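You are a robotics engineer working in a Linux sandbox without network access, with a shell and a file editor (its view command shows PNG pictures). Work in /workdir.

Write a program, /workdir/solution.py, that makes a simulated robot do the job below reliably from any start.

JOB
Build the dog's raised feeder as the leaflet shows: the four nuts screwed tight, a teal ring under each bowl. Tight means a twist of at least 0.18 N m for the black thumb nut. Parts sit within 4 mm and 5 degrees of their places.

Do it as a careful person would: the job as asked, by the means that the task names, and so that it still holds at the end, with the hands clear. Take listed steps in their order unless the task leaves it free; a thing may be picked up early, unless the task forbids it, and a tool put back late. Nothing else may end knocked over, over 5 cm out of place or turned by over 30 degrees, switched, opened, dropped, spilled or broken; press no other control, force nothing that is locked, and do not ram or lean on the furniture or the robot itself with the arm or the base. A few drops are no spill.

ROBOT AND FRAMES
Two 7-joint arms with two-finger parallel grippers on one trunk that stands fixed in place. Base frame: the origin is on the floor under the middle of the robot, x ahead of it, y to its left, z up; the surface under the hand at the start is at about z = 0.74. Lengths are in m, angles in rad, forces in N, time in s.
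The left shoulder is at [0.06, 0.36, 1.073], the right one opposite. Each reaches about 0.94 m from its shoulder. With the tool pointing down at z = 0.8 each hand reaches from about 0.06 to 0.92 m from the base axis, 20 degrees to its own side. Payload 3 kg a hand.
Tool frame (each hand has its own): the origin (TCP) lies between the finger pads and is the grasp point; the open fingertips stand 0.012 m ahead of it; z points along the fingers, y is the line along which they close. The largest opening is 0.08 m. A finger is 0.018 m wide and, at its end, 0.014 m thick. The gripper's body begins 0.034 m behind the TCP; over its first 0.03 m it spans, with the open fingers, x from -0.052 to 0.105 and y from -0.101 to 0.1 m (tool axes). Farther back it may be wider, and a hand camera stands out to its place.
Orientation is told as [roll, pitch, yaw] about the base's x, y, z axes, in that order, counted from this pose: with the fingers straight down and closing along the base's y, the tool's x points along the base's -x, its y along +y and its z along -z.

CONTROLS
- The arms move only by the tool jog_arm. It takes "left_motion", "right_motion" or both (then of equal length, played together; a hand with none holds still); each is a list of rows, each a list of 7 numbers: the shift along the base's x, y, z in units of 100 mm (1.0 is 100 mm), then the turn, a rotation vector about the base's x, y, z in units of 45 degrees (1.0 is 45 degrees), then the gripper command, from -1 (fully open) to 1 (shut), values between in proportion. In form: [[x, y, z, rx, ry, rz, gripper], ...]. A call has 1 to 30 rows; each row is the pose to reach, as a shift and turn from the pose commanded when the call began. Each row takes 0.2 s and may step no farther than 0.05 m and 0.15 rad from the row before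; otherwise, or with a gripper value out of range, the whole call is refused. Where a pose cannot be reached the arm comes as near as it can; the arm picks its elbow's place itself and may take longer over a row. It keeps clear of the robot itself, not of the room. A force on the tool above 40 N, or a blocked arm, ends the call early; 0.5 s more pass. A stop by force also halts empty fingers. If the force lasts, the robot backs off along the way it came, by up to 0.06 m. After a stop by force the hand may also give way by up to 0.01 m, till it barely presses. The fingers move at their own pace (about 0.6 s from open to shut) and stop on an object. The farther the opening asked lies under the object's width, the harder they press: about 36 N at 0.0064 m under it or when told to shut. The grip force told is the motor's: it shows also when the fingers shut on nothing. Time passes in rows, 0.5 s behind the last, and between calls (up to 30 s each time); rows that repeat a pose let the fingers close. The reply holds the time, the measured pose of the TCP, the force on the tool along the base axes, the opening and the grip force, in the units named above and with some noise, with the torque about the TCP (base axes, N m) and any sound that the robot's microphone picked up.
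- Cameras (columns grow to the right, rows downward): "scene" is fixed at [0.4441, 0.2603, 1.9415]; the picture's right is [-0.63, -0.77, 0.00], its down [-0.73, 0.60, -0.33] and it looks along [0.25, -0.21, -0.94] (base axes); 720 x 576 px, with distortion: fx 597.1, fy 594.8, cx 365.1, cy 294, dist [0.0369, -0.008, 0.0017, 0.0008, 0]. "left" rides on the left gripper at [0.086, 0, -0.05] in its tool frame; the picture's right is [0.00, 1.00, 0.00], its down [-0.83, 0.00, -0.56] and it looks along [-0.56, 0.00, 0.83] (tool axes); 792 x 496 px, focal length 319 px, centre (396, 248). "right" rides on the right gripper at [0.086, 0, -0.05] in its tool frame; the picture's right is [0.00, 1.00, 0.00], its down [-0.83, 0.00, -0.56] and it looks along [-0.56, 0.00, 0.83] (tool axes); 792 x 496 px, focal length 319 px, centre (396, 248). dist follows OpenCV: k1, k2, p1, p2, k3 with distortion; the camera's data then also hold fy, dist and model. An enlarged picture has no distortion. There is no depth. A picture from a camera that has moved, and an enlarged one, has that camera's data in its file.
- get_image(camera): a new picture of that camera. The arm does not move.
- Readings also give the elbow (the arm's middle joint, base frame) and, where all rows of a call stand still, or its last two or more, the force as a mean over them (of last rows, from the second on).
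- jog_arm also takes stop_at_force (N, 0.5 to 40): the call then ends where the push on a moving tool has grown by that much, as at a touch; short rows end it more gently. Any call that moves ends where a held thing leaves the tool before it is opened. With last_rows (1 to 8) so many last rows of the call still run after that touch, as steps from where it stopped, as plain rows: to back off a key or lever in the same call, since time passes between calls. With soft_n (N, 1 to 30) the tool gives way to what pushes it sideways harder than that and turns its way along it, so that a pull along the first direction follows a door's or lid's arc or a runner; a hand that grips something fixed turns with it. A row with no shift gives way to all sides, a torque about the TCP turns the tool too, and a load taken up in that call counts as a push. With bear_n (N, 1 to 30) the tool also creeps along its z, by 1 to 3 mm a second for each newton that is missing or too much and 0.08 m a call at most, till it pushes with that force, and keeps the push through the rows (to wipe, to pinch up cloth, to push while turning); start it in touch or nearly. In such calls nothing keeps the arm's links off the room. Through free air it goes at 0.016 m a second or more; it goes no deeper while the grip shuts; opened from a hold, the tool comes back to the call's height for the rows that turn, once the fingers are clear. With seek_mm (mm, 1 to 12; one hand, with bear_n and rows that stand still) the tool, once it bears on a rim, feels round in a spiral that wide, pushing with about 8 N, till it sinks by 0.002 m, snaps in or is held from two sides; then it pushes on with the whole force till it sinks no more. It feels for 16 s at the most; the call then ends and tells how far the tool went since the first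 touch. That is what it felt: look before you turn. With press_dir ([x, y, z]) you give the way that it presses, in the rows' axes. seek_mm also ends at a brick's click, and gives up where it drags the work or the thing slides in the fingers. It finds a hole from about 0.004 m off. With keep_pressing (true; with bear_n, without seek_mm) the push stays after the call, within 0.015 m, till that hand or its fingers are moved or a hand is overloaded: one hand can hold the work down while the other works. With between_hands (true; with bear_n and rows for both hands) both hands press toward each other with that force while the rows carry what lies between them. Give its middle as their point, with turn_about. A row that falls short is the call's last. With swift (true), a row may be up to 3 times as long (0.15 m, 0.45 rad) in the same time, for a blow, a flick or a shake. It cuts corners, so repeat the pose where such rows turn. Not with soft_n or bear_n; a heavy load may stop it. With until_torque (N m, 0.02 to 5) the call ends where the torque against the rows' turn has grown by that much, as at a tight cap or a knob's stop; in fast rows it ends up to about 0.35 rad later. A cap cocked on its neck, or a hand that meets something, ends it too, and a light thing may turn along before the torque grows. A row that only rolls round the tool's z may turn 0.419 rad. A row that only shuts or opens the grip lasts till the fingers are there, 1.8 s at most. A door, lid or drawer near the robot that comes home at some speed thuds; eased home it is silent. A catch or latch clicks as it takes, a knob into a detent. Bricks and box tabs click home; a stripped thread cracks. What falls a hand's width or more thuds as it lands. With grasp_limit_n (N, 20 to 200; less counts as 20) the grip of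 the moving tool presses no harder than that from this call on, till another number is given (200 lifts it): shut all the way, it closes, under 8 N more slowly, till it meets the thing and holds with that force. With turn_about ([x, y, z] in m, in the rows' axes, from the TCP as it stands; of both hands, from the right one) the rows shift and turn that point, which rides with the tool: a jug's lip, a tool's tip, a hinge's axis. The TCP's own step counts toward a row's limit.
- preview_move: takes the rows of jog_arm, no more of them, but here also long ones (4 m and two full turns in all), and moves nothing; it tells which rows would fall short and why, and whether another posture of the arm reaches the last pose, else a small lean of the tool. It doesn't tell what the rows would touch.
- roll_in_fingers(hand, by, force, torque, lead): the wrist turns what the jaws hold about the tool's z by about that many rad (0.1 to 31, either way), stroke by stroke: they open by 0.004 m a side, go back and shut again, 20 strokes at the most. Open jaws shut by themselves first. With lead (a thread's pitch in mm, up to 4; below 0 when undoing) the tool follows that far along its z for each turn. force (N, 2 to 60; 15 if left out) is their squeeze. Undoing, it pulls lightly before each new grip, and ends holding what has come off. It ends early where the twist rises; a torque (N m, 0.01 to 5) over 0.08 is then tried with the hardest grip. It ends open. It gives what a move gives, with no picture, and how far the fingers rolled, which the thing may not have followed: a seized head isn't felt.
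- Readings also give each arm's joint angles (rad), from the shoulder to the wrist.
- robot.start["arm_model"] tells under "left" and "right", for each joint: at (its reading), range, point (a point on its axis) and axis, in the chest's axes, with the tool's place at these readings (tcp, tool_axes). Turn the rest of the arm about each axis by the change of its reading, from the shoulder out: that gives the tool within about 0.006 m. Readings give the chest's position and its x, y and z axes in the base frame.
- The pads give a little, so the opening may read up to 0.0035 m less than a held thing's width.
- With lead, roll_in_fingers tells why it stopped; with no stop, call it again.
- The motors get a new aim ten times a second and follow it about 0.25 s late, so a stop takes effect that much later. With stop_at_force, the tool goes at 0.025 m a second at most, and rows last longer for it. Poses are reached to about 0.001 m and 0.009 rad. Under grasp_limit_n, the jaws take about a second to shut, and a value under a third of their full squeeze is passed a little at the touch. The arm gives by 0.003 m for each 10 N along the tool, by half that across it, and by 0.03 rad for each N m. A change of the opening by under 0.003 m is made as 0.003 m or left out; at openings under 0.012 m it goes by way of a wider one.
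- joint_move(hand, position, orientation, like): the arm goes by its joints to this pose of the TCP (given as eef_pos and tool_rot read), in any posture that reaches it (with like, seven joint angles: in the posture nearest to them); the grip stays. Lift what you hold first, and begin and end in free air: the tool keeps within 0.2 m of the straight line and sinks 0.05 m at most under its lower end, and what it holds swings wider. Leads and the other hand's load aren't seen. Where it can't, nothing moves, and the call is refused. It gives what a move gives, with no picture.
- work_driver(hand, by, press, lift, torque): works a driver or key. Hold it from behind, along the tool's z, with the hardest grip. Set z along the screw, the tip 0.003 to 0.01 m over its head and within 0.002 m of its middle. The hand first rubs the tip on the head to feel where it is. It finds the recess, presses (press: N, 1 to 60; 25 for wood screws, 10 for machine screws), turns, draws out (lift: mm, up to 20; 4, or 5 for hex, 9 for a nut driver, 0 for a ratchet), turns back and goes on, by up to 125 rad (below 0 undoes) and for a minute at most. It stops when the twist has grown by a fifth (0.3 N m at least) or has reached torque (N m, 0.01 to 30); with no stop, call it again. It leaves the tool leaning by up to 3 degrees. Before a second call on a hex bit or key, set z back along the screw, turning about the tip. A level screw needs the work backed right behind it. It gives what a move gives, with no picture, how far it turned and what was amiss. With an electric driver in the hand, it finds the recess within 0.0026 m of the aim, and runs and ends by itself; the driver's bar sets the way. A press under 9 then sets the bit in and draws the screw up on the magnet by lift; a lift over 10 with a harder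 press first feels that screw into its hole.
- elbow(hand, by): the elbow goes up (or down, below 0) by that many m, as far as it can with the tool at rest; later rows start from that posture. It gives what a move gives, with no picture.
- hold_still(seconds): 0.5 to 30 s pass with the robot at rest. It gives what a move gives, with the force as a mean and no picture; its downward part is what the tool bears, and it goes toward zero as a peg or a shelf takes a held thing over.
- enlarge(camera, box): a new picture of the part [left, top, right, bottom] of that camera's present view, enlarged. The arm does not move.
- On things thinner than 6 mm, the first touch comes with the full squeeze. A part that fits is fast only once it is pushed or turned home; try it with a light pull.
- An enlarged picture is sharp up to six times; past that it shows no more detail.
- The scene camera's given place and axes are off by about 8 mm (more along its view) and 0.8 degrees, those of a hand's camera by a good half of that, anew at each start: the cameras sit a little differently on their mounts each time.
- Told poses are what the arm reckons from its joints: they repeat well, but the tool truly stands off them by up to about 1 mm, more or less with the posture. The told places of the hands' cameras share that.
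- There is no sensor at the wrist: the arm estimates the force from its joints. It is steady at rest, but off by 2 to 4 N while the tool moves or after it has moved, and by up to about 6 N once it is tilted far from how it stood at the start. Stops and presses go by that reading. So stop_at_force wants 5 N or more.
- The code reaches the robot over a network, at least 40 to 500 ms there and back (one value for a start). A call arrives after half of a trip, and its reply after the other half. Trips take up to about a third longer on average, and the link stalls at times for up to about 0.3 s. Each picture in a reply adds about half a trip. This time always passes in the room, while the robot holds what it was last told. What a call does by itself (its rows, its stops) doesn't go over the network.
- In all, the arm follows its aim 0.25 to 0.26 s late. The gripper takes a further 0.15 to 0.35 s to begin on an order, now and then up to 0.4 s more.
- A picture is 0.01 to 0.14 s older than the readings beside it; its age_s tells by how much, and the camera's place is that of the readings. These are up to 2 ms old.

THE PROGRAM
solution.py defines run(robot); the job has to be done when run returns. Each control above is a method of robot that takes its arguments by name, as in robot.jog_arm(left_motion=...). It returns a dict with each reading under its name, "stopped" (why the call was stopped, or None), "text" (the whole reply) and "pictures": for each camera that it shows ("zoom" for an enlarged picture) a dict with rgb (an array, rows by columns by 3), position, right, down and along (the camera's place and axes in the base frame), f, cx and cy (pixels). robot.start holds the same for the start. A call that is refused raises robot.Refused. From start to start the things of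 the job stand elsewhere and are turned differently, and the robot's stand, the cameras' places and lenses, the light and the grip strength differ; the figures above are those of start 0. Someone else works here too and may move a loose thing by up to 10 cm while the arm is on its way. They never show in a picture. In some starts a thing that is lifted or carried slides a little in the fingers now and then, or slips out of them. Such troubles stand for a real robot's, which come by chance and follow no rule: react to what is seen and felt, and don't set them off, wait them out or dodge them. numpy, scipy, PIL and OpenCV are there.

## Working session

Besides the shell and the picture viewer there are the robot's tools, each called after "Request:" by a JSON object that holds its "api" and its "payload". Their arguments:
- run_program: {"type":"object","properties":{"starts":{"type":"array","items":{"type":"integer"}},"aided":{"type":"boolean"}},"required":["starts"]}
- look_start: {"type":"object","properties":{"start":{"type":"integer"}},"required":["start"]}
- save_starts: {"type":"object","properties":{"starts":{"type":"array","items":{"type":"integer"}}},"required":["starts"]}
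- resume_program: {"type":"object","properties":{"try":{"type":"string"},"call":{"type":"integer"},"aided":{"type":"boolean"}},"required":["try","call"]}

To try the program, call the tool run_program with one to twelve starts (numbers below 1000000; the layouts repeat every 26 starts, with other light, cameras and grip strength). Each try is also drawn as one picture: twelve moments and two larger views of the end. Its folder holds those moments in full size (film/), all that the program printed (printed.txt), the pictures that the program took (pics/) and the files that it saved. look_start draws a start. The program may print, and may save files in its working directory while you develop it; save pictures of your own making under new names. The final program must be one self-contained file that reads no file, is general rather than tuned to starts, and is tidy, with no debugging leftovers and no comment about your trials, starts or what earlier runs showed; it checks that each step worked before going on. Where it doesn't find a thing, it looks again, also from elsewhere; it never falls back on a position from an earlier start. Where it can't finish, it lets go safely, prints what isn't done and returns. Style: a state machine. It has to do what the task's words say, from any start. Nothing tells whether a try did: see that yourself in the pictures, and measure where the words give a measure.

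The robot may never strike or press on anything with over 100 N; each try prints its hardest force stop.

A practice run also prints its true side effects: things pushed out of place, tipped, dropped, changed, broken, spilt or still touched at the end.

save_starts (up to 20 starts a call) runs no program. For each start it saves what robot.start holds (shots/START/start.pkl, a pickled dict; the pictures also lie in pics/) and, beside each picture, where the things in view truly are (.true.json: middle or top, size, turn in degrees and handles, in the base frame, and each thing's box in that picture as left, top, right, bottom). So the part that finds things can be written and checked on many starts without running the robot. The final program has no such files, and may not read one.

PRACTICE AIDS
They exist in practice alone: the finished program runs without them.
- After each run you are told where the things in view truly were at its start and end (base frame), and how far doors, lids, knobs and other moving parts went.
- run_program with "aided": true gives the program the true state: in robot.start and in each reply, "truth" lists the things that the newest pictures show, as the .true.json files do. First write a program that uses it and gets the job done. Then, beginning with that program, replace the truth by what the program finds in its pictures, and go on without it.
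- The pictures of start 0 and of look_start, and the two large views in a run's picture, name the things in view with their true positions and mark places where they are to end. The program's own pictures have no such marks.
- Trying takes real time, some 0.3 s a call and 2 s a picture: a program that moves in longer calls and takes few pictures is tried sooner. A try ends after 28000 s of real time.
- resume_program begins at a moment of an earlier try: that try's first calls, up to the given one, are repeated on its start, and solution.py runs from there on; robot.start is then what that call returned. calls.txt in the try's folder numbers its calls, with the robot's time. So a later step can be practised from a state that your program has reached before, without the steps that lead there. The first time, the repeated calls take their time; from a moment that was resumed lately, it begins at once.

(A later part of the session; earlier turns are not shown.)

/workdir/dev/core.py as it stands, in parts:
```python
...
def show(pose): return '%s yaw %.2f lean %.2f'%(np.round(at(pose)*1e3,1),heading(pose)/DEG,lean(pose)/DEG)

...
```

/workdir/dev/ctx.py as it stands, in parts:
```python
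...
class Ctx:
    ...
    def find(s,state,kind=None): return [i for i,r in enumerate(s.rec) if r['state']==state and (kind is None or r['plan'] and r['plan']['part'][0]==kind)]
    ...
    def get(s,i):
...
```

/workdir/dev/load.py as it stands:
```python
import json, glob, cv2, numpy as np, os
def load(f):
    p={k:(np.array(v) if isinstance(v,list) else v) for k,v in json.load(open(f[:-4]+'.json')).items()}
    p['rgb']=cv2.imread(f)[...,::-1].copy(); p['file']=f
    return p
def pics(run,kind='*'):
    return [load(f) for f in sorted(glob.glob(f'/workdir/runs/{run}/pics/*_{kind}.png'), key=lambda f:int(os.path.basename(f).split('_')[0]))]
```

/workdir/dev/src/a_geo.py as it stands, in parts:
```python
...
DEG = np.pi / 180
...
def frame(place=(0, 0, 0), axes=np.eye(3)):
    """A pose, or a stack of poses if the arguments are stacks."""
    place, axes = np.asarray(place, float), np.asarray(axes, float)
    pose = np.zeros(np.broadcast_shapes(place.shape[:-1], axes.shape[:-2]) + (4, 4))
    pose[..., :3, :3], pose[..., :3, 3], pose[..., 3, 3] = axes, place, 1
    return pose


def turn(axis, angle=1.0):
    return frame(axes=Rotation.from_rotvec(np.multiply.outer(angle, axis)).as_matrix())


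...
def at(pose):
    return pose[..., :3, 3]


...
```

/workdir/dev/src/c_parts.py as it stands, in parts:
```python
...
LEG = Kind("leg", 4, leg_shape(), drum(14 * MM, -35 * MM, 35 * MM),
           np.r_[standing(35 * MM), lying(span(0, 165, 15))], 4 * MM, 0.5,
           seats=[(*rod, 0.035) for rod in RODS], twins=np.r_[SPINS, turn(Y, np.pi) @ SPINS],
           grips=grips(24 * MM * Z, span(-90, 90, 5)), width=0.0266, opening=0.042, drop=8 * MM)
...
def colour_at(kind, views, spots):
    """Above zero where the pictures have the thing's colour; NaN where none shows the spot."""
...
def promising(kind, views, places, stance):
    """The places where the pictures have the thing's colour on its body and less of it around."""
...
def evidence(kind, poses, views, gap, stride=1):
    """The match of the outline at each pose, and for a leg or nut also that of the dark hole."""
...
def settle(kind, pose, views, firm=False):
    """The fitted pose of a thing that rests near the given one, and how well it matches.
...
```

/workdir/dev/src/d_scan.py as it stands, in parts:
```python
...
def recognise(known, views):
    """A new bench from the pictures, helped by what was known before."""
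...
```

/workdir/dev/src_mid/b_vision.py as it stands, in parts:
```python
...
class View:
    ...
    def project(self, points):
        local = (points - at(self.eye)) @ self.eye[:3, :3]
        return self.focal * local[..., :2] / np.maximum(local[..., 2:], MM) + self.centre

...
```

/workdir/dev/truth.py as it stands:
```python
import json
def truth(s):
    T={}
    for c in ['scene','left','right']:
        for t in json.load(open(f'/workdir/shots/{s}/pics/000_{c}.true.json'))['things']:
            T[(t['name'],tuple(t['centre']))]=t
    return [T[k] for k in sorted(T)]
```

```bash
cd /workdir/dev; python odd.py 018_start116 018_start118 018_start107 018_start115 | cut -c1-330; cat mc_m.txt mc_d.txt | cut -c1-250
```

```text
== 018_start107
FETCH t143 c80 left leg [0.901 0.398 0.783] -> 1 [0.835 0.294 0.796] cost 3.0 tilt 20
     | 88 jog_arm heard: thud ; stopped in row 8 (left hand): the held thing left the tool; the commanded pose is now the measured one {'l': ([0.9033, 0.3993, 0.9571], [0.6, 3.4, -1.8])}
TROUBLE fetch stopped in row 8 (left hand): the held thing left the tool; the commanded pose is now the measured one t159 c88
FETCH t263 c154 left leg [0.937 0.339 0.783] -> 3 [ 0.777 -0.023  0.796] cost 3.7 tilt 30
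   part leg score 0.54 moved [3.1 1.5 0.5] err [-0.  -0.1  0.5] tilt 0/0.2
FETCH t365 c215 left nut [0.604 0.395 0.758] -> 0 [0.634 0.295 0.858] cost 2.1 tilt 0
   rod 0.94 0.9 moved [ 4.  -0.6  0. ]
   seated nut True 0.41 0.96 [ 4.1 -2.  -3.3] err [ 0.2 -1.7 -3.2] tilt 0/0.4
FETCH t1402 c413 left ring [ 0.663 -0.181  0.759] -> 0 [0.697 0.216 0.836] cost 2.9 tilt 2
   part ring score 0.37 moved [ 1.  -0.1 -0.2] err [-0.8  0.7  3.8] tilt 0/2.0
TROUBLE fetch the ring is not where it was t1412 c417
FETCH t1430 c431 left ring [ 0.663 -0.181  0.759] -> 0 [0.698 0.213 0.836] cost 3.0 tilt 2
   part ring score 0.37 moved [ 0.3 -0.8 -0.2] err [-1.3  0.2  3.5] tilt 0/2.1
TROUBLE fetch the ring is not where it was t1443 c435
FETCH t1460 c449 left ring [ 0.663 -0.181  0.759] -> 0 [0.698 0.213 0.836] cost 3.5 tilt 2
   part ring score 0.36 moved [ 1.4  0.3 -0.1] err [-0.3  1.2  3.8] tilt 0/1.9
TROUBLE fetch the ring is not where it was t1474 c453
   seated ring True 0.67 0.89 [0.4 0.5 3.3] err [-1.1 -0.8  3.1] tilt 0/1.1
FETCH t1492 c467 right ring [ 0.663 -0.181  0.759] -> 0 [0.698 0.213 0.836] cost 3.6 tilt 2
   part ring score 0.40 moved [ 0.4 -0.5 -0.2] err [-1.3  0.3  4. ] tilt 0/1.9
TROUBLE fetch the ring is not where it was t1505 c471
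   seated ring True 0.68 0.9 [0.2 0.8 3.3] err [-1.3 -0.5  3.1] tilt 0/0.9
FETCH t1520 c485 right ring [ 0.663 -0.181  0.759] -> 0 [0.698 0.213 0.836] cost 3.6 tilt 2
   part ring score 0.44 moved [ 0.7 -0.5 -0.2] err [-0.9  0.3  4. ] tilt 0/1.6
TROUBLE fetch the ring is not where it was t1533 c489
   seated ring True 0.66 0.89 [0.2 0.6 3.5] err [-1.3 -0.5  3.3] tilt 0/0.8
FETCH t1548 c503 right ring [ 0.663 -0.181  0.759] -> 0 [0.698 0.213 0.836] cost 3.6 tilt 2
   part ring score 0.51 moved [ 0.8 -0.7 -0.1] err [-0.7  0.4  3.7] tilt 0/2.3
   hold ring 0.79 moved [-0.9  0.9  6.3] rot [-3.  -2.3 -0.1] err [-0.6  1.5 -0.6] tilt 4/3.8 | planned err [0.6 1.3 5.7] tilt 4/0.1
FETCH t1613 c537 right bowl [ 0.874 -0.154  0.772] -> 0 [0.697 0.216 0.822] cost 5.1 tilt 13
END t1659 c566 [] troubles 6 elbows {'left': [0.14, 0.48, 1.01], 'right': [-0.4, -0.17, 1.15]}
== 018_start115
FETCH t12 c18 right nut [0.62  0.071 0.75 ] -> None [ 0.72  -0.33   0.758] cost 1.7 tilt 0
   part nut score 0.80 moved [-1.2 -3.2 -0.3] err [-0.7 -3.4 -0.3] tilt 0/0.1
FETCH t109 c58 left leg [0.8   0.345 0.783] -> 0 [0.696 0.246 0.796] cost 2.1 tilt 0
   feel short 47.7
   frame 0.83 moved [-5.7  0.9  0. ] 1.36 err [ 0.1  0.1 -0. ] tilt 0/0.0 dyaw 0.3
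FETCH t194 c102 left leg [0.904 0.35  0.783] -> 1 [0.827 0.248 0.796] cost 2.8 tilt 20
   feel short 48.1
FETCH t252 c136 left leg [0.946 0.189 0.775] -> 3 [ 0.797 -0.072  0.796] cost 8.3 tilt 40
   part leg score 0.21 moved [ 1.6 -1.  -0. ] err [-0.5  0.4 -0. ] tilt 0/0.0
TROUBLE fetch the leg is not where it was t261 c141
FETCH t276 c155 left leg [0.946 0.189 0.775] -> 3 [ 0.799 -0.072  0.796] cost 8.6 tilt 40
   part leg score 0.47 moved [ 2.6 -0.7 -0. ] err [ 0.3  0.5 -0. ] tilt 0/0.0
   feel short 68.2
   frame 0.71 moved [0. 0. 0.] 0.00 err [ 1.5 -7.6  0. ] tilt 0/0.0 dyaw -0.4
   seated leg False 0.93 0.42 [ 2.5 10.1  0.2] err [ 1.4  0.5 -0.2] tilt 0/0.3
TROUBLE release the leg does not sit in its place t327 c178
FETCH t398 c223 left top [0.764 0.483 0.772] -> 0 [0.716 0.095 0.841] cost 1.3 tilt 0
   feel short 5.6
FETCH t442 c245 right nut [ 0.72  -0.328  0.758] -> 2 [ 0.653 -0.067  0.858] cost 1.9 tilt 0
   part nut score 0.96 moved [-1.1 -2.4 -0.2] err [-2.6 -1.7 -0.2] tilt 0/0.1
   hold nut 0.49 moved [-0.5 -0.4 -1.7] rot [ 0.1  0.3 -0. ] err [-1.9 -4.  -0.6] tilt 0/0.4 | planned err [-2.5 -3.9 -2.3] tilt 0/0.1
   frame 0.43 moved [-0.9  0.4  0. ] -0.36 err [-3.3 -2.2 -0.4] tilt 0/0.0 dyaw -0.3
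   seated nut True 0.52 0.96 [ 5.3  1.3 -6.6] err [ 1.8 -1.1 -6.5] tilt 0/0.4
TIGHTEN t474 c267
   frame 0.41 moved [-0.6 -0.9  0. ] -0.31 err [-3.9 -3.1 -0.4] tilt 0/0.0 dyaw -0.6
   frame 0.4 moved [-0.4  1.1  0. ] 0.42 err [-4.3 -2.  -0.4] tilt 0/0.0 dyaw -0.1
FETCH t695 c283 left nut [0.638 0.349 0.758] -> 1 [0.773 0.256 0.858] cost 2.1 tilt 0
   frame 0.5 moved [5.1 2.2 0. ] -0.05 err [ 0.8  0.2 -0.4] tilt 0/0.0 dyaw -0.2
FETCH t912 c321 right nut [ 0.612 -0.298  0.758] -> 3 [ 0.794 -0.059  0.858] cost 2.3 tilt 5
   part nut score 0.27 moved [ 1.2 -2.9  0.2] err [ 1.2 -1.   0.2] tilt 0/0.0
TROUBLE fetch the nut is not where it was t920 c326
FETCH t936 c340 right nut [ 0.611 -0.3    0.758] -> 3 [ 0.79  -0.061  0.858] cost 2.3 tilt 5
   part nut score 0.96 moved [ 2.1 -4.7 -0.3] err [ 0.9 -4.7 -0.3] tilt 0/0.0
   hold nut 0.73 moved [-6.3 -0.   1.6] rot [-0.1 -0.7  0. ] err [ 1.1 -1.3 -2.9] tilt 0/0.8 | planned err [-3.6 -5.6 -1.9] tilt 0/0.4
   frame 0.66 moved [-1. -4.  0.] 1.04 err [-2.  -3.9 -0.4] tilt 0/0.0 dyaw 0.3
   feel short 6.4
   frame 0.5 moved [0.9 1.2 0. ] 0.04 err [-2.1 -3.2 -0.4] tilt 0/0.0 dyaw 0.3
FETCH t1165 c378 right nut [0.553 0.3   0.754] -> 0 [0.633 0.248 0.858] cost 6.0 tilt 45
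   part nut score 0.19 moved [-0.2 -1.7  0. ] err [ 0.7 -1.5  0.5] tilt 90/90.0
TROUBLE fetch the nut is not where it was t1172 c382
FETCH t1192 c396 right nut [0.553 0.3   0.754] -> 0 [0.638 0.252 0.858] cost 10.0 tilt 45
   part nut score 0.22 moved [-0.8 -1.4  0. ] err [ 0.4 -1.2  0.5] tilt 90/90.0
TROUBLE fetch the nut is not where it was t1206 c401
FETCH t1224 c415 right nut [0.553 0.3   0.754] -> 0 [0.638 0.252 0.858] cost 10.9 tilt 30
   part nut score 0.33 moved [ 0.4 -1.2  0.1] err [ 1.7 -1.3  0.6] tilt 90/90.0
TROUBLE fetch the nut is not where it was t1239 c420
FETCH t1257 c434 right nut [0.553 0.3   0.754] -> 0 [0.638 0.252 0.858] cost 11.5 tilt 30
   hold nut 0.54 moved [-2.7  0.   1.4] rot [0. 0. 0.] err [ 5.3 -1.5  2.2] tilt 2/0.2 | planned err [ 5.5 -1.5  5.2] tilt 2/0.2
   frame 0.44 moved [ 5.7 -1.5  0. ] 1.01 err [ 4.9 -0.8 -0.4] tilt 0/0.0 dyaw -0.2
   feel short 8.1
   frame 0.48 moved [ 0.1 -0.1  0. ] 0.15 err [ 5.  -0.9 -0.4] tilt 0/0.0 dyaw -0.1
   seated nut True 0.51 0.97 [ 1.3 -0.3 -0.1] err [ 5.2 -1.   0. ] tilt 0/0.1
TIGHTEN t1301 c456
   frame 0.57 moved [-5.1  2.   0. ] -0.19 err [-0.1  1.1 -0.4] tilt 0/0.0 dyaw -0.3
TIGHTEN t1567 c487
   frame 0.41 moved [-2.  -0.2  0. ] -0.11 err [-3.7 -1.6 -0.4] tilt 0/0.0 dyaw 0.1
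FETCH t1657 c519 right ring [ 0.665 -0.197  0.756] -> 0 [0.707 0.172 0.836] cost 3.1 tilt 0
   part ring score 0.83 moved [ 1.5 -3.1 -0.9] err [-0.1 -3.2  0.1] tilt 0/0.3
   hold ring 0.87 moved [-0.3  0.3  1.3] rot [ 0.1 -0.4 -0.1] err [ 2.9 -3.1 -2.2] tilt 0/0.4 | planned err [ 3.3 -3.3 -1. ] tilt 0/0.1
   frame 0.75 moved [ 4.1 -2.2  0. ] 0.99 err [ 3.3 -3.5 -0.4] tilt 0/0.0 dyaw 0.8
   feel short 2.8
   frame 0.91 moved [-0.2 -0.4  0. ] -0.59 err [ 3.1 -3.9 -0.4] tilt 0/0.0 dyaw 0.2
   seated ring True 0.99 0.99 [ 0.4 -0.3 -1.4] err [ 2.1 -3.3 -1.6] tilt 0/0.1
FETCH t1686 c536 right bowl [ 0.856 -0.407  0.772] -> 1 [0.719 0.013 0.822] cost 5.0 tilt 13
   part bowl score 0.85 moved [-0.9 -3.8 -0.9] err [-1.9 -3.  -0.4] tilt 0/0.2
   hold bowl 0.86 moved [-0.6  1.8  0.5] rot [-1.  -0.4 -0.1] err [ 1.5 -3.3 -2.2] tilt 1/1.1 | planned err [ 2.9 -4.4 -1.3] tilt 1/0.2
   frame 0.93 moved [-2.1  0.7  0. ] -0.08 err [ 1.  -3.2 -0.4] tilt 0/0.0 dyaw 0.1
   frame 0.95 moved [-0.4 -0.3  0. ] 0.07 err [ 0.6 -3.4 -0.4] tilt 0/0.0 dyaw 0.2
   seated bowl True 0.95 0.91 [ 3.5  0.1 -1.5] err [ 1.4 -3.3 -1.4] tilt 0/0.3
FETCH t1714 c552 right bowl [ 0.842 -0.179  0.772] -> 0 [0.708 0.169 0.822] cost 5.1 tilt 13
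   part bowl score 0.85 moved [ 2.  -5.6 -0.8] err [ 0.5 -5.  -0.3] tilt 0/0.2
   hold bowl 0.82 moved [0.  2.  1.5] rot [-1.  -0.6  0.2] err [ 3.6 -3.4 -2.4] tilt 1/1.2 | planned err [ 5.2 -3.  -0.5] tilt 1/0.2
   frame 0.78 moved [2.8 0.1 0. ] -0.21 err [ 3.4 -3.3 -0.4] tilt 0/0.0 dyaw -0.0
   frame 0.94 moved [-0.5 -0.7  0. ] 0.16 err [ 2.9 -4.  -0.4] tilt 0/0.0 dyaw 0.1
   seated bowl True 0.97 0.93 [ 3.2  0.3 -1.1] err [ 1.8 -3.8 -1. ] tilt 0/0.2
END t1758 c581 [] troubles 6 elbows {'left': [0.2, 0.44, 1.03], 'right': [-0.57, -0.07, 1.08]}
== 018_start116
FETCH t73 c38 left leg [0.588 0.435 0.783] -> 0 [0.694 0.344 0.796] cost 2.1 tilt 0
     | 48 jog_arm heard: thud ; stopped in row 5 (left hand): the held thing left the tool; the commanded pose is now the measured one {'l': ([0.6864, 0.3515, 0.9594], [-0.6, 0.6, 0.9])}
TROUBLE carry stopped in row 5 (left hand): the held thing left the tool; the commanded pose is now the measured one t94 c48
FETCH t208 c123 left leg [0.88  0.45  0.783] -> 1 [0.834 0.343 0.796] cost 2.6 tilt 15
     | 131 jog_arm heard: thud ; stopped in row 8 (left hand): the held thing left the tool; the commanded pose is now the measured one {'l': ([0.8815, 0.4497, 0.9603], [-1.3, 0.0, 0.4])}
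TROUBLE fetch stopped in row 8 (left hand): the held thing left the tool; the commanded pose is now the measured one t221 c131
   found 8 BA(764,184,761) l0(694,344,796) TO(762,581,772) b(820,-312,772) b(823,-97,772) r(667,-98,756) r(621,-305,754,L8) PA(763,533,748) BO(745,-176,748) l(649,246,754,L90) l(552,368,754,L90) n(939
   found 20 BA(764,184,761) l0(695,344,796) TO(763,581,772) b(820,-312,772) b(823,-98,772) r(667,-98,756) r(622,-305,754,L6) PA(762,534,748) BO(745,-176,748) l(649,246,754,L89) l(552,368,754,L90) n(93
FETCH t276 c168 right leg [0.552 0.368 0.754] -> 2 [0.694 0.024 0.796] cost 8.3 tilt 45
   feel short 68.4
   frame 0.0 moved [-5.1 -2.8  0. ] -0.80 err [ 0.  -0.5  0. ] tilt 0/0.0 dyaw 0.5
FETCH t365 c203 left nut [0.94  0.288 0.75 ] -> None [0.775 0.447 0.758] cost 19.3 tilt 45
   hold nut 0.8 moved [ 3.8  0.1 -3.3] rot [-0.  0.  0.] err [ 1.2 -0.5  4.3] tilt 0/0.3 | planned err [ 0.8 -0.4 -0.7] tilt 0/0.2
FETCH t429 c242 left leg [0.7   0.418 0.762] -> 1 [0.777 0.339 0.796] cost 13.6 tilt 30
   frame 0.0 moved [ 0.1 -2.4  0. ] -0.19 err [-0.3 -3.4  0. ] tilt 0/0.0 dyaw 0.2
   feel short 8.1
   frame 0.0 moved [-1.1 -0.3  0. ] -0.01 err [-0.2 -3.   0. ] tilt 0/0.0 dyaw 0.2
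   seated leg False 0.0 0.0 [-6. -6.  0.] err [-4.9 -9.1 -0.4] tilt 180/0.0
TROUBLE release the leg does not sit in its place t471 c264
END t494 c278 ['1 leg(s) not in place', '1 top(s) not in place', '4 nut(s) not in place', '2 ring(s) not in place', '2 bowl(s) not in place'] troubles 3 elbows {'left': [0.2, 0.62, 1.0], 'right': [-0.
== 018_start118
FETCH t70 c38 left leg [0.817 0.355 0.783] -> 0 [0.744 0.244 0.796] cost 2.2 tilt 0
   feel short 48.0
FETCH t135 c82 right leg [0.627 0.079 0.775] -> 3 [ 0.884 -0.075  0.796] cost 3.4 tilt 25
   hold leg 0.37 NONE | planned err [-3.8 -1.9 -0.3] tilt 0/0.1
FETCH t188 c116 left leg [0.951 0.348 0.783] -> 1 [0.798 0.244 0.796] cost 5.0 tilt 40
   part leg score 0.49 moved [ 0.8  1.2 -0.6] err [-0.9 -0.4 -0.6] tilt 0/0.1
     | 125 jog_arm stopped in row 7 (left hand): the held thing left the tool; the commanded pose is now the measured one {'l': ([0.952, 0.35, 0.9332], [0.6, -3.9, -0.1])}
TROUBLE fetch stopped in row 7 (left hand): the held thing left the tool; the commanded pose is now the measured one t204 c125
   found 8 BA(728,84,761) l0(657,243,796) l2(659,-77,796) l3(799,-76,796) TO(813,481,772) b(871,-198,772) b(895,-444,770,L9) r(667,-211,756) r(696,-416,756) PA(813,434,748) BO(794,-277,748) n(693,348,
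   found 20 BA(729,84,761) l0(658,243,796) l2(659,-77,796) l3(799,-76,796) TO(813,482,772) b(871,-198,772) b(894,-443,770,L10) r(667,-211,756) r(696,-416,756) PA(813,434,748) BO(794,-277,748) n(693,34
   found 24 BA(729,84,761) l0(658,243,796) l2(659,-77,796) l3(799,-76,796) TO(813,482,772) b(871,-198,772) b(894,-443,770,L10) r(667,-211,756) r(696,-416,756) PA(813,434,748) BO(794,-277,748) n(693,34
END t278 c164 ['1 leg(s) not in place', '1 top(s) not in place', '4 nut(s) not in place', '2 ring(s) not in place', '2 bowl(s) not in place'] troubles 1 elbows {'left': [0.22, 0.47, 1.04], 'right': [-
6 6 leg [0.901 0.361 0.783] -> [974.3 309.3 775. ] yaw 0.00 lean 0.00 base [0.765 0.085 0.761] seated 3 DRAW38 LnP:10 STUCK [974.3 309.3 775. ] yaw 0.00 lean 0.00
6 7 nut [0.929 0.22  0.75 ] -> [839.4 227.6 750. ] yaw 0.00 lean 0.00 base [0.727 0.085 0.761] seated 4 Lt0:1 Ln0:2 Ln2:2 Rn3:5 STUCK [839.4 227.6 750. ] yaw 0.00 lean 0.00
20 3 leg [0.944 0.308 0.775] -> [974.6 335.9 775. ] yaw 0.00 lean 0.00 base [0.705 0.185 0.761] seated 2 LnP:7 Rl2:12 STUCK [974.6 335.9 775. ] yaw 0.00 lean 0.00
done m 3 of 208
0 1 nut [ 0.721 -0.342  0.758] -> [ 727.8 -324.   758. ] yaw 107.64 lean 180.00 base [0.727 0.085 0.761] seated 7 Ln2:2 STUCK [ 727.8 -324.   758. ] yaw 107.64 lean 180.00
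1 2 nut [0.608 0.177 0.75 ] -> [594.3 188.5 750. ] yaw -134.78 lean 180.00 base [0.765 0.085 0.761] seated 0 Ll2:2 LnP:2 Ll0:3 Ll1:2 DRAW38 Ll3:3 Lt0:1 Ln0:2 Ln2:2 Ln1:2 STUCK [594.3 188.5 750. ] yaw -134.78 lean 180.00
2 2 nut [0.643 0.3   0.758] -> [655.5 281.6 758. ] yaw 3.59 lean 180.00 base [0.744 0.035 0.761] seated 5 Ln0:2 Ln1:4 Ln2:3 STUCK [655.5 281.6 758. ] yaw 3.59 lean 180.00
2 4 nut [0.709 0.305 0.758] -> [703.8 294.9 758. ] yaw 71.72 lean 180.00 base [0.744 0.035 0.761] seated 6 Ln1:4 Ln2:3 STUCK [703.8 294.9 758. ] yaw 71.72 lean 180.00
3 4 nut [0.739 0.398 0.758] -> [726.9 385.9 762. ] yaw 143.97 lean 90.00 base [0.705 0.135 0.761] seated 7 Ln3:4 STUCK [726.9 385.9 762. ] yaw 143.97 lean 90.00
4 0 nut [0.629 0.139 0.75 ] -> [659.9 346.6 758. ] yaw 95.32 lean 180.00 base [0.765 0.085 0.761] seated 1 Ll2:2 Ll1:3 DRAW38 Ll3:4 Lt0:1 Ln0:2 Ln2:2 Ln1:4 STUCK [659.9 346.6 758. ] yaw 95.32 lean 180.00
4 1 nut [0.622 0.332 0.758] -> [619.  270.8 750. ] yaw -141.79 lean 180.00 base [0.727 0.085 0.761] seated 6 Ln2:2 Ln1:2 STUCK [619.  270.8 750. ] yaw -141.79 lean 180.00
4 2 nut [0.621 0.219 0.75 ] -> [610.2 261.8 754. ] yaw 39.60 lean 90.00 base [0.765 0.085 0.761] seated 0 LnP:2 Ll0:2 LnP:2 Ll2:2 Ll1:3 DRAW38 Ll3:4 Lt0:1 Ln2:2 Ln0:2 Ln1:2 STUCK [610.2 261.8 754. ] yaw 39.60 lean 90.00
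6 1 nut [0.929 0.22  0.75 ] -> [918.6 242.6 754. ] yaw 41.28 lean 90.00 base [0.727 0.085 0.761] seated 4 Lt0:1 Ln0:2 Ln2:2 Rn3:5 STUCK [918.6 242.6 754. ] yaw 41.28 lean 90.00
8 3 nut [0.607 0.246 0.75 ] -> [585.5 214.2 754. ] yaw 109.02 lean 90.00 base [0.765 0.085 0.761] seated 0 RnP:2 Ll0:2 Ll2:3 Ll1:2 DRAW38 Ll3:3 LnP:9 Lt0:1 Rn2:2 Rn3:2 Ln1:3 STUCK [585.5 214.2 754. ] yaw 109.02 lean 90.00
8 4 nut [0.607 0.246 0.75 ] -> [587.2 235.6 750. ] yaw -0.96 lean 180.00 base [0.765 0.085 0.761] seated 0 Ll0:2 Ll2:3 Ll1:2 DRAW38 Ll3:3 LnP:9 Lt0:1 Rn2:2 Ln1:3 Rn3:3 STUCK [587.2 235.6 750. ] yaw -0.96 lean 180.00
8 5 nut [0.914 0.312 0.758] -> [868.3 255.  750. ] yaw -166.52 lean 180.00 base [0.727 0.085 0.761] seated 7 Rn3:3 STUCK [868.3 255.  750. ] yaw -166.52 lean 180.00
9 1 nut [0.572 0.253 0.75 ] -> [581.1 205.6 754. ] yaw -47.72 lean 90.00 base [0.727 0.085 0.761] seated 8 STUCK [581.1 205.6 754. ] yaw -47.72 lean 90.00
9 4 nut [ 0.739 -0.323  0.758] -> [ 742.9 -257.2  762. ] yaw -21.55 lean 90.00 base [0.727 0.085 0.761] seated 6 Ln1:2 Ln2:3 STUCK [ 742.9 -257.2  762. ] yaw -21.55 lean 90.00
10 0 nut [0.629 0.172 0.75 ] -> [619.6 117.5 750. ] yaw -62.06 lean 180.00 base [0.765 0.085 0.761] seated 0 Ll0:2 Rl3:3 Ll1:3 Ll2:4 DRAW38!! Lt0:1 Ln2:2 Ln0:2 Rn3:3 STUCK [619.6 117.5 750. ] yaw -62.06 lean 180.00
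10 3 nut [0.629 0.172 0.75 ] -> [630.4 108.1 754. ] yaw -62.71 lean 90.00 base [0.765 0.085 0.761] seated 0 Ll0:2 Rl3:3 Ll1:3 Ll2:4 DRAW38!! Lt0:1 Ln2:2 Ln0:2 Rn3:3 STUCK [630.4 108.1 754. ] yaw -62.71 lean 90.00
11 4 nut [ 0.745 -0.323  0.758] -> [ 737.2 -304.   758. ] yaw 152.06 lean 180.00 base [0.727 0.085 0.761] seated 5 Ln0:2 Ln1:3 Rn2:6 STUCK [ 737.2 -304.   758. ] yaw 152.06 lean 180.00
12 0 nut [0.941 0.289 0.75 ] -> [928.6 360.6 754. ] yaw 107.32 lean 90.00 base [0.705 0.185 0.761] seated 4 Lt0:1 Rn2:2 Ln0:2 Ln1:2 STUCK [928.6 360.6 754. ] yaw 107.32 lean 90.00
12 3 nut [0.609 0.116 0.75 ] -> [586.4  76.6 754. ] yaw -95.22 lean 90.00 base [0.765 0.185 0.761] seated 0 RnP:2 Ll0:2 Ll2:2 LnP:2 Ll1:2 Ll3:3 DRAW59 LnP:12 Lt0:1 Ln0:2 Ln1:2 Rn2:2 STUCK [586.4  76.6 754. ] yaw -95.22 lean 90.00
13 2 nut [0.56  0.075 0.75 ] -> [585.9  44.9 754. ] yaw -70.36 lean 90.00 base [0.727 0.085 0.761] seated 5 Ln2:2 Ln0:2 Rn3:4 STUCK [585.9  44.9 754. ] yaw -70.36 lean 90.00
14 3 nut [0.751 0.359 0.758] -> [679.2 314.  758. ] yaw -156.09 lean 180.00 base [0.727 0.085 0.761] seated 6 Ln0:2 Ln1:3 STUCK [679.2 314.  758. ] yaw -156.09 lean 180.00
14 5 nut [0.659 0.163 0.75 ] -> [680.1  -2.4 754. ] yaw 64.83 lean 90.00 base [0.815 0.085 0.761] seated 0 Ll0:2 Ll2:2 Rl3:3 Ll1:6 DRAW88!! Lt0:1 Ln0:3 Ln2:2 Ln1:3 STUCK [680.1  -2.4 754. ] yaw 64.83 lean 90.00
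15 1 leg [0.582 0.17  0.775] -> [577.5 196.1 754. ] yaw -36.93 lean 90.00 base [0.765 0.085 0.761] seated 0 Ll0:2 Ll1:3 Ll2:4 DRAW38 STUCK [577.5 196.1 754. ] yaw -36.93 lean 90.00
15 4 nut [0.591 0.238 0.75 ] -> [574.8 229.7 754. ] yaw 105.34 lean 90.00 base [0.727 0.085 0.761] seated 8 STUCK [574.8 229.7 754. ] yaw 105.34 lean 90.00
17 0 nut [0.592 0.134 0.75 ] -> [610.6 108.5 754. ] yaw 32.86 lean 90.00 base [0.727 0.085 0.761] seated 8 STUCK [610.6 108.5 754. ] yaw 32.86 lean 90.00
17 4 nut [0.844 0.356 0.758] -> [798.2 315.1 758. ] yaw 172.37 lean 180.00 base [0.727 0.085 0.761] seated 6 Rn2:3 Rn3:3 STUCK [798.2 315.1 758. ] yaw 172.37 lean 180.00
19 3 nut [0.549 0.302 0.753] -> [611.   13.9 750. ] yaw 140.43 lean 180.00 base [0.727 0.085 0.761] seated 8 STUCK [611.   13.9 750. ] yaw 140.43 lean 180.00
20 4 nut [0.925 0.256 0.75 ] -> [919.9 263.1 750. ] yaw -171.60 lean 180.00 base [0.705 0.185 0.761] seated 3 Rl2:12 Lt0:1 Ln0:2 Ln2:2 Ln1:2 STUCK [919.9 263.1 750. ] yaw -171.60 lean 180.00
21 2 nut [0.555 0.292 0.75 ] -> [618.2 305.3 758. ] yaw -107.65 lean 180.00 base [0.727 0.085 0.761] seated 6 Ln0:2 Rn3:4 STUCK [618.2 305.3 758. ] yaw -107.65 lean 180.00
21 5 nut [0.609 0.151 0.75 ] -> [633. -58. 754.] yaw 49.89 lean 90.00 base [0.765 0.085 0.761] seated 0 RnP:2 Ll2:2 Ll0:2 Ll1:3 Rl3:4 DRAW38!! Lt0:1 Rn2:2 Ln0:2 Rn3:4 STUCK [633. -58. 754.] yaw 49.89 lean 90.00
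22 2 leg [0.933 0.301 0.783] -> [878.6 220.7 754. ] yaw 112.43 lean 90.00 base [0.727 0.085 0.761] seated 3 STUCK [878.6 220.7 754. ] yaw 112.43 lean 90.00
22 5 nut [0.637 0.091 0.75 ] -> [656.5 155.8 750. ] yaw 142.22 lean 180.00 base [0.765 0.085 0.761] seated 2 Ll1:4 Ll3:5 DRAW38!! Lt0:1 Ln2:2 Ln0:2 Rn3:5 STUCK [656.5 155.8 750. ] yaw 142.22 lean 180.00
23 2 nut [0.556 0.448 0.75 ] -> [568.7 430.8 750. ] yaw 113.57 lean 180.00 base [0.705 0.185 0.761] seated 5 Ln2:2 Ln1:2 Ln0:2 STUCK [568.7 430.8 750. ] yaw 113.57 lean 180.00
23 4 nut [0.636 0.458 0.758] -> [639.3 458.3 762. ] yaw -176.74 lean 90.00 base [0.705 0.185 0.761] seated 7 Ln0:2 STUCK [639.3 458.3 762. ] yaw -176.74 lean 90.00
23 5 nut [0.598 0.211 0.75 ] -> [569.5 222.4 750. ] yaw -38.45 lean 180.00 base [0.765 0.185 0.761] seated 2 Ll1:2 Ll3:3 DRAW59 Lt0:1 Ln2:2 Ln1:2 Ln0:2 STUCK [569.5 222.4 750. ] yaw -38.45 lean 180.00
25 1 nut [0.889 0.358 0.758] -> [839.3 284.5 750. ] yaw 82.30 lean 180.00 base [0.727 0.085 0.761] seated 8 STUCK [839.3 284.5 750. ] yaw 82.30 lean 180.00
25 4 nut [0.918 0.323 0.758] -> [866.2 324.  762. ] yaw 158.15 lean 90.00 base [0.727 0.085 0.761] seated 4 Lt0:1 Ln1:2 Ln0:2 Rn2:2 STUCK [866.2 324.  762. ] yaw 158.15 lean 90.00
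done d 37 of 156
```

View /workdir/runs/018_start116/film.png

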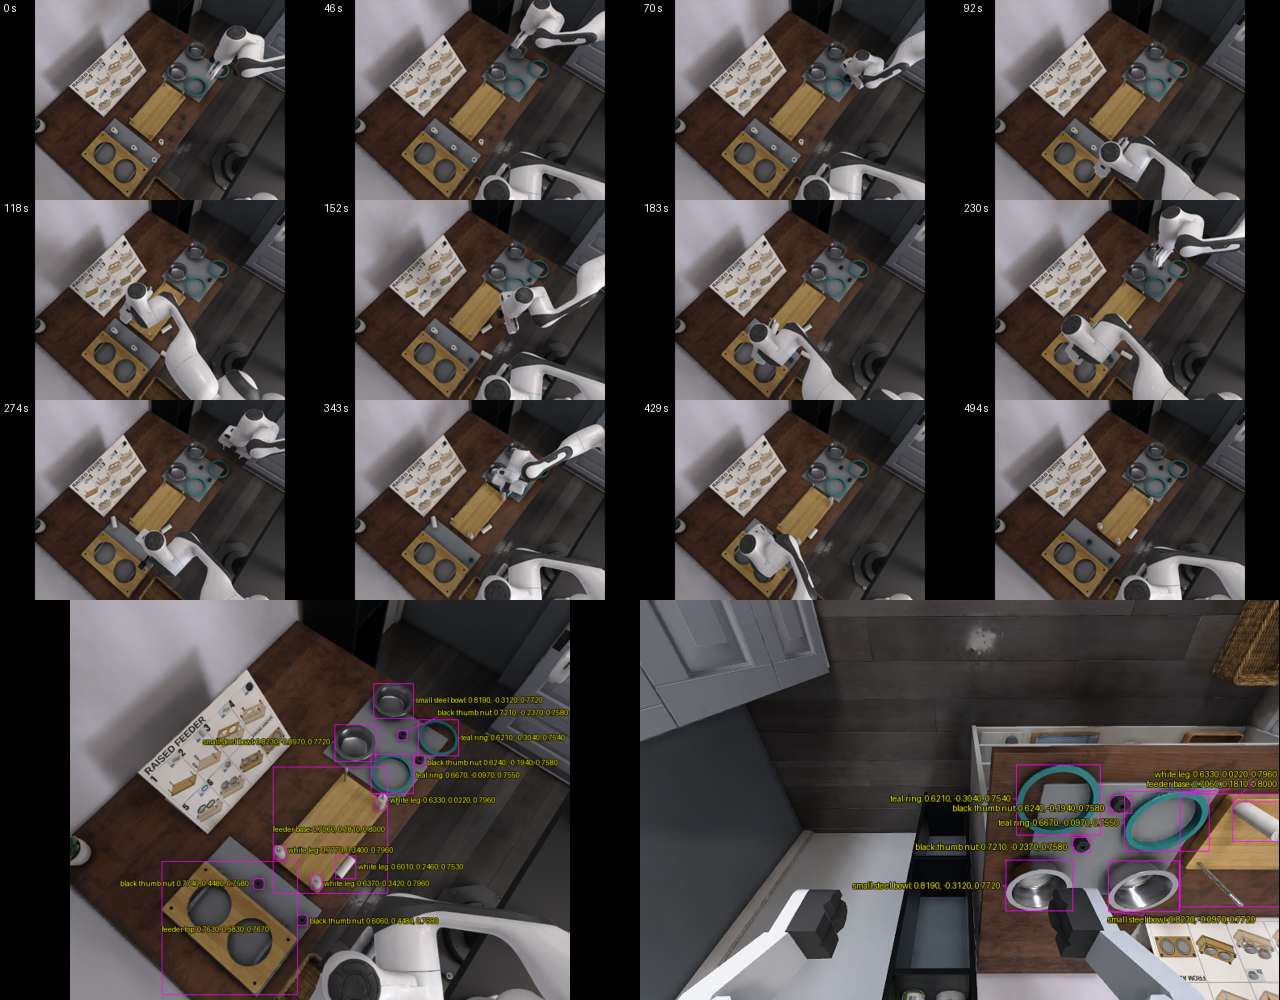

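```bash
cd /workdir/dev && export OMP_NUM_THREADS=1 OPENBLAS_NUM_THREADS=1 && grep -h -B12 "left the tool" ../runs/*/log.txt | grep -E "^FETCH|\| .*left the tool" | cut -c1-170; cat sheet.py; cat > t_a.py <<'E'
from ctx import *
C=Ctx('018_start118'); i=C.find('survey')[1]; B,P,V=C.get(i)
c=np.array([0.908,0.367,0.761]); ims=[]
for v in V:
    p=v.project(c[None])[0]
    if (p>20).all() and (p<v.size-20).all():
        r=int(v.focal*0.09/norm(c-at(v.eye))); im=np.clip(np.exp(v.log)-10,0,255).astype(np.uint8)[...,::-1]
        ims.append(cv2.resize(cv2.getRectSubPix(np.ascontiguousarray(im),(2*r,2*r),tuple(map(float,p))),(220,220),interpolation=cv2.INTER_CUBIC))
ims=(ims+[ims[0]*0]*12)[:12]
cv2.imwrite('s1.png',np.vstack([np.hstack(ims[k:k+6]) for k in (0,6)]))
for yaw in range(0,180,15):
    pose=frame(c)@turn(Z,yaw*DEG)@turn(Y,90*DEG)
    p,s=settle(LEG,pose,V[:8]); print(yaw,round(float(evidence(LEG,pose[None],V[:8],.003)[0]),2),show(p),round(s,2))
E
python t_a.py
```

```text
FETCH t905 c289 left nut [0.737 0.396 0.758] -> 0 [0.635 0.287 0.858] cost 2.1 tilt 0
     | 300 jog_arm heard: thud ; stopped in row 5 (left hand): the held thing left the tool; the commanded pose is now the measured one {'l': ([0.6391, 0.2927, 0.9599], [
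FETCH t110 c59 left leg [0.719 0.403 0.783] -> 0 [0.693 0.293 0.796] cost 2.2 tilt 0
FETCH t143 c80 left leg [0.901 0.398 0.783] -> 1 [0.835 0.294 0.796] cost 3.0 tilt 20
     | 88 jog_arm heard: thud ; stopped in row 8 (left hand): the held thing left the tool; the commanded pose is now the measured one {'l': ([0.9033, 0.3993, 0.9571], [0
FETCH t12 c18 right nut [0.608 0.114 0.75 ] -> None [ 0.624 -0.195  0.758] cost 1.8 tilt 0
FETCH t73 c38 left leg [0.588 0.435 0.783] -> 0 [0.694 0.344 0.796] cost 2.1 tilt 0
     | 48 jog_arm heard: thud ; stopped in row 5 (left hand): the held thing left the tool; the commanded pose is now the measured one {'l': ([0.6864, 0.3515, 0.9594], [-
FETCH t176 c101 left leg [0.722 0.455 0.783] -> 0 [0.695 0.344 0.796] cost 2.1 tilt 0
FETCH t208 c123 left leg [0.88  0.45  0.783] -> 1 [0.834 0.343 0.796] cost 2.6 tilt 15
     | 131 jog_arm heard: thud ; stopped in row 8 (left hand): the held thing left the tool; the commanded pose is now the measured one {'l': ([0.8815, 0.4497, 0.9603], [
FETCH t135 c82 right leg [0.627 0.079 0.775] -> 3 [ 0.884 -0.075  0.796] cost 3.4 tilt 25
FETCH t188 c116 left leg [0.951 0.348 0.783] -> 1 [0.798 0.244 0.796] cost 5.0 tilt 40
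     | 125 jog_arm stopped in row 7 (left hand): the held thing left the tool; the commanded pose is now the measured one {'l': ([0.952, 0.35, 0.9332], [0.6, -3.9, -0.1])
import sys, cv2, numpy as np
def sheet(files, out, cols=3, scale=1.0, labels=None):
    ims=[cv2.imread(f) if isinstance(f,str) else f for f in files]
    h=max(i.shape[0] for i in ims); w=max(i.shape[1] for i in ims)
    rows=(len(ims)+cols-1)//cols
    S=np.zeros((rows*h,cols*w,3),np.uint8)
    for k,i in enumerate(ims):
        S[k//cols*h:k//cols*h+i.shape[0],k%cols*w:k%cols*w+i.shape[1]]=i
        lab = labels[k] if labels else (files[k] if isinstance(files[k],str) else str(k))
        cv2.putText(S,lab[-40:],(k%cols*w+5,k//cols*h+20),0,0.6,(0,255,255),2)
    if scale!=1: S=cv2.resize(S,None,fx=scale,fy=scale,interpolation=cv2.INTER_AREA)
    cv2.imwrite(out,S)
if __name__=='__main__':
    sheet(sys.argv[4:],sys.argv[1],int(sys.argv[2]),float(sys.argv[3]))
0 0.22 [906.  364.7 763.4] yaw -14.56 lean 89.46 0.24
15 0.21 [907.9 364.1 763.1] yaw -170.46 lean 91.27 0.14
30 0.04 [908.1 367.6 759.7] yaw -152.65 lean 91.40 0.06
45 0.03 [906.9 371.  760. ] yaw -132.56 lean 91.41 0.04
60 0.0 [914.4 370.9 754. ] yaw -123.41 lean 91.57 0.0
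75 -0.01 [908.1 367.5 758.6] yaw -105.05 lean 90.86 -0.0
90 0.03 [904.9 364.5 760.3] yaw -85.22 lean 91.74 0.03
105 0.1 [908.  368.9 759.5] yaw -71.75 lean 90.68 0.08
120 0.17 [910.8 369.1 759.6] yaw 127.06 lean 88.51 0.15
135 0.23 [911.5 370.  759.9] yaw -57.81 lean 90.16 0.22
150 0.37 [906.6 365.3 762. ] yaw -13.80 lean 90.87 0.7
165 0.74 [906.5 365.4 762. ] yaw -22.57 lean 90.80 0.7
```

View /workdir/dev/s1.png

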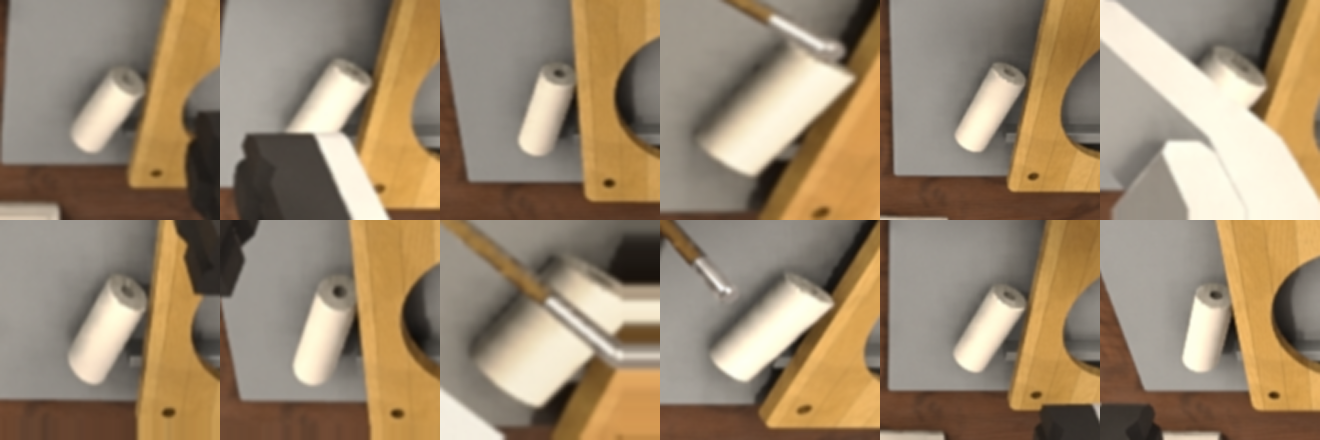

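```bash
cd /workdir/dev && export OMP_NUM_THREADS=1 OPENBLAS_NUM_THREADS=1 && cat > t_a.py <<'E'
from ctx import *
import core,time
C=Ctx('018_start118'); i=C.find('survey')[1]; B,P,V=C.get(i)
c=np.array([0.9065,0.3654,0.762])
S=core.search
def spy(kind,views,places,count,sure):
    if kind is LEG:
        t=time.time()
        print('places',len(places),norm(places[:,:2]-c[:2],axis=1).min(),'colour',colour_at(LEG,views,c[None]))
        for st in kind.stances:
            p=promising(kind,views,places,st); d=norm(at(p)-c,axis=1); e=evidence(kind,p,views,kind.step,len(kind.shape.edges)//30|1)
            print(show(st),len(p),'near',(d<0.006).sum(),'rank',np.flatnonzero(d<0.006)[:3],'best near',e[d<0.008].max(initial=-1).round(2),'best',e.max().round(2),at(p[e.argmax()]).round(3))
        print(time.time()-t)
    return S(kind,views,places,count,sure)
core.search=spy
T=core.settle
def sp2(kind,pose,views,firm=False):
    r=T(kind,pose,views,firm)
    if kind is LEG: print('   settle',show(pose),'->',show(r[0]),round(r[1],2))
    return r
core.settle=sp2
b=core.recognise(B,V[:8])
E
python t_a.py
```

```text
   settle [952.1 349.6 783. ] yaw -0.04 lean 0.00 -> [951.6 350.3 783.6] yaw -0.04 lean 0.97 -0.01
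   settle [658.  243.5 795.6] yaw 0.25 lean 0.00 -> [656.9 242.9 796.5] yaw 0.26 lean 0.88 0.66
   settle [659.4 -76.5 795.6] yaw 0.25 lean 0.00 -> [658.8 -75.8 796.4] yaw 0.25 lean 1.22 0.54
   settle [799.4 -75.9 795.6] yaw 0.25 lean 0.00 -> [799.2 -75.2 796.5] yaw 0.25 lean 0.79 0.72
places 33902 0.0017846819010427953 colour [0.75828807]
[ 0.  0. 35.] yaw 0.00 lean 0.00 4000 near 0 rank [] best near -1.0 best 0.29 [ 0.651 -0.316  0.783]
[ 0.   0.  13.5] yaw 0.00 lean 90.00 600 near 0 rank [] best near -1.0 best 0.35 [0.663 0.3   0.762]
[ 0.   0.  13.5] yaw 15.00 lean 90.00 600 near 0 rank [] best near -1.0 best 0.25 [0.663 0.3   0.762]
[ 0.   0.  13.5] yaw 30.00 lean 90.00 600 near 0 rank [] best near -1.0 best 0.19 [ 0.711 -0.412  0.762]
[ 0.   0.  13.5] yaw 45.00 lean 90.00 600 near 0 rank [] best near -1.0 best 0.19 [ 0.952 -0.228  0.754]
[ 0.   0.  13.5] yaw 60.00 lean 90.00 600 near 0 rank [] best near -1.0 best 0.25 [ 0.952 -0.228  0.754]
[ 0.   0.  13.5] yaw 75.00 lean 90.00 600 near 0 rank [] best near -1.0 best 0.3 [ 0.646 -0.32   0.762]
[ 0.   0.  13.5] yaw 90.00 lean 90.00 600 near 0 rank [] best near -1.0 best 0.31 [ 0.92  -0.26   0.762]
[ 0.   0.  13.5] yaw 105.00 lean 90.00 600 near 0 rank [] best near -1.0 best 0.27 [ 0.646 -0.312  0.762]
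[ 0.   0.  13.5] yaw 120.00 lean 90.00 600 near 0 rank [] best near -1.0 best 0.17 [ 0.646 -0.312  0.762]
[ 0.   0.  13.5] yaw 135.00 lean 90.00 600 near 0 rank [] best near -1.0 best 0.39 [ 0.715 -0.132  0.762]
[ 0.   0.  13.5] yaw 150.00 lean 90.00 600 near 0 rank [] best near -1.0 best 0.46 [0.896 0.372 0.762]
[ 0.   0.  13.5] yaw 165.00 lean 90.00 600 near 0 rank [] best near -1.0 best 0.36 [0.892 0.372 0.762]
1.9696729183197021
   settle [895.6 372.  761.5] yaw 150.00 lean 90.00 -> [897.1 368.9 761.5] yaw -18.52 lean 92.16 0.32
   settle [ 714.8 -132.   761.5] yaw 135.00 lean 90.00 -> [ 716.4 -133.7  756.8] yaw -45.19 lean 90.63 0.11
   settle [662.6 300.  761.5] yaw 0.00 lean 90.00 -> [661.1 300.6 759.9] yaw -1.00 lean 87.76 0.25
   settle [638.5 300.  783. ] yaw 0.00 lean 0.00 -> [639.6 298.8 783.1] yaw -0.13 lean 4.66 0.18
   settle [ 919.7 -260.   761.5] yaw 90.00 lean 90.00 -> [ 912.3 -262.5  765. ] yaw -90.93 lean 90.75 0.22
```

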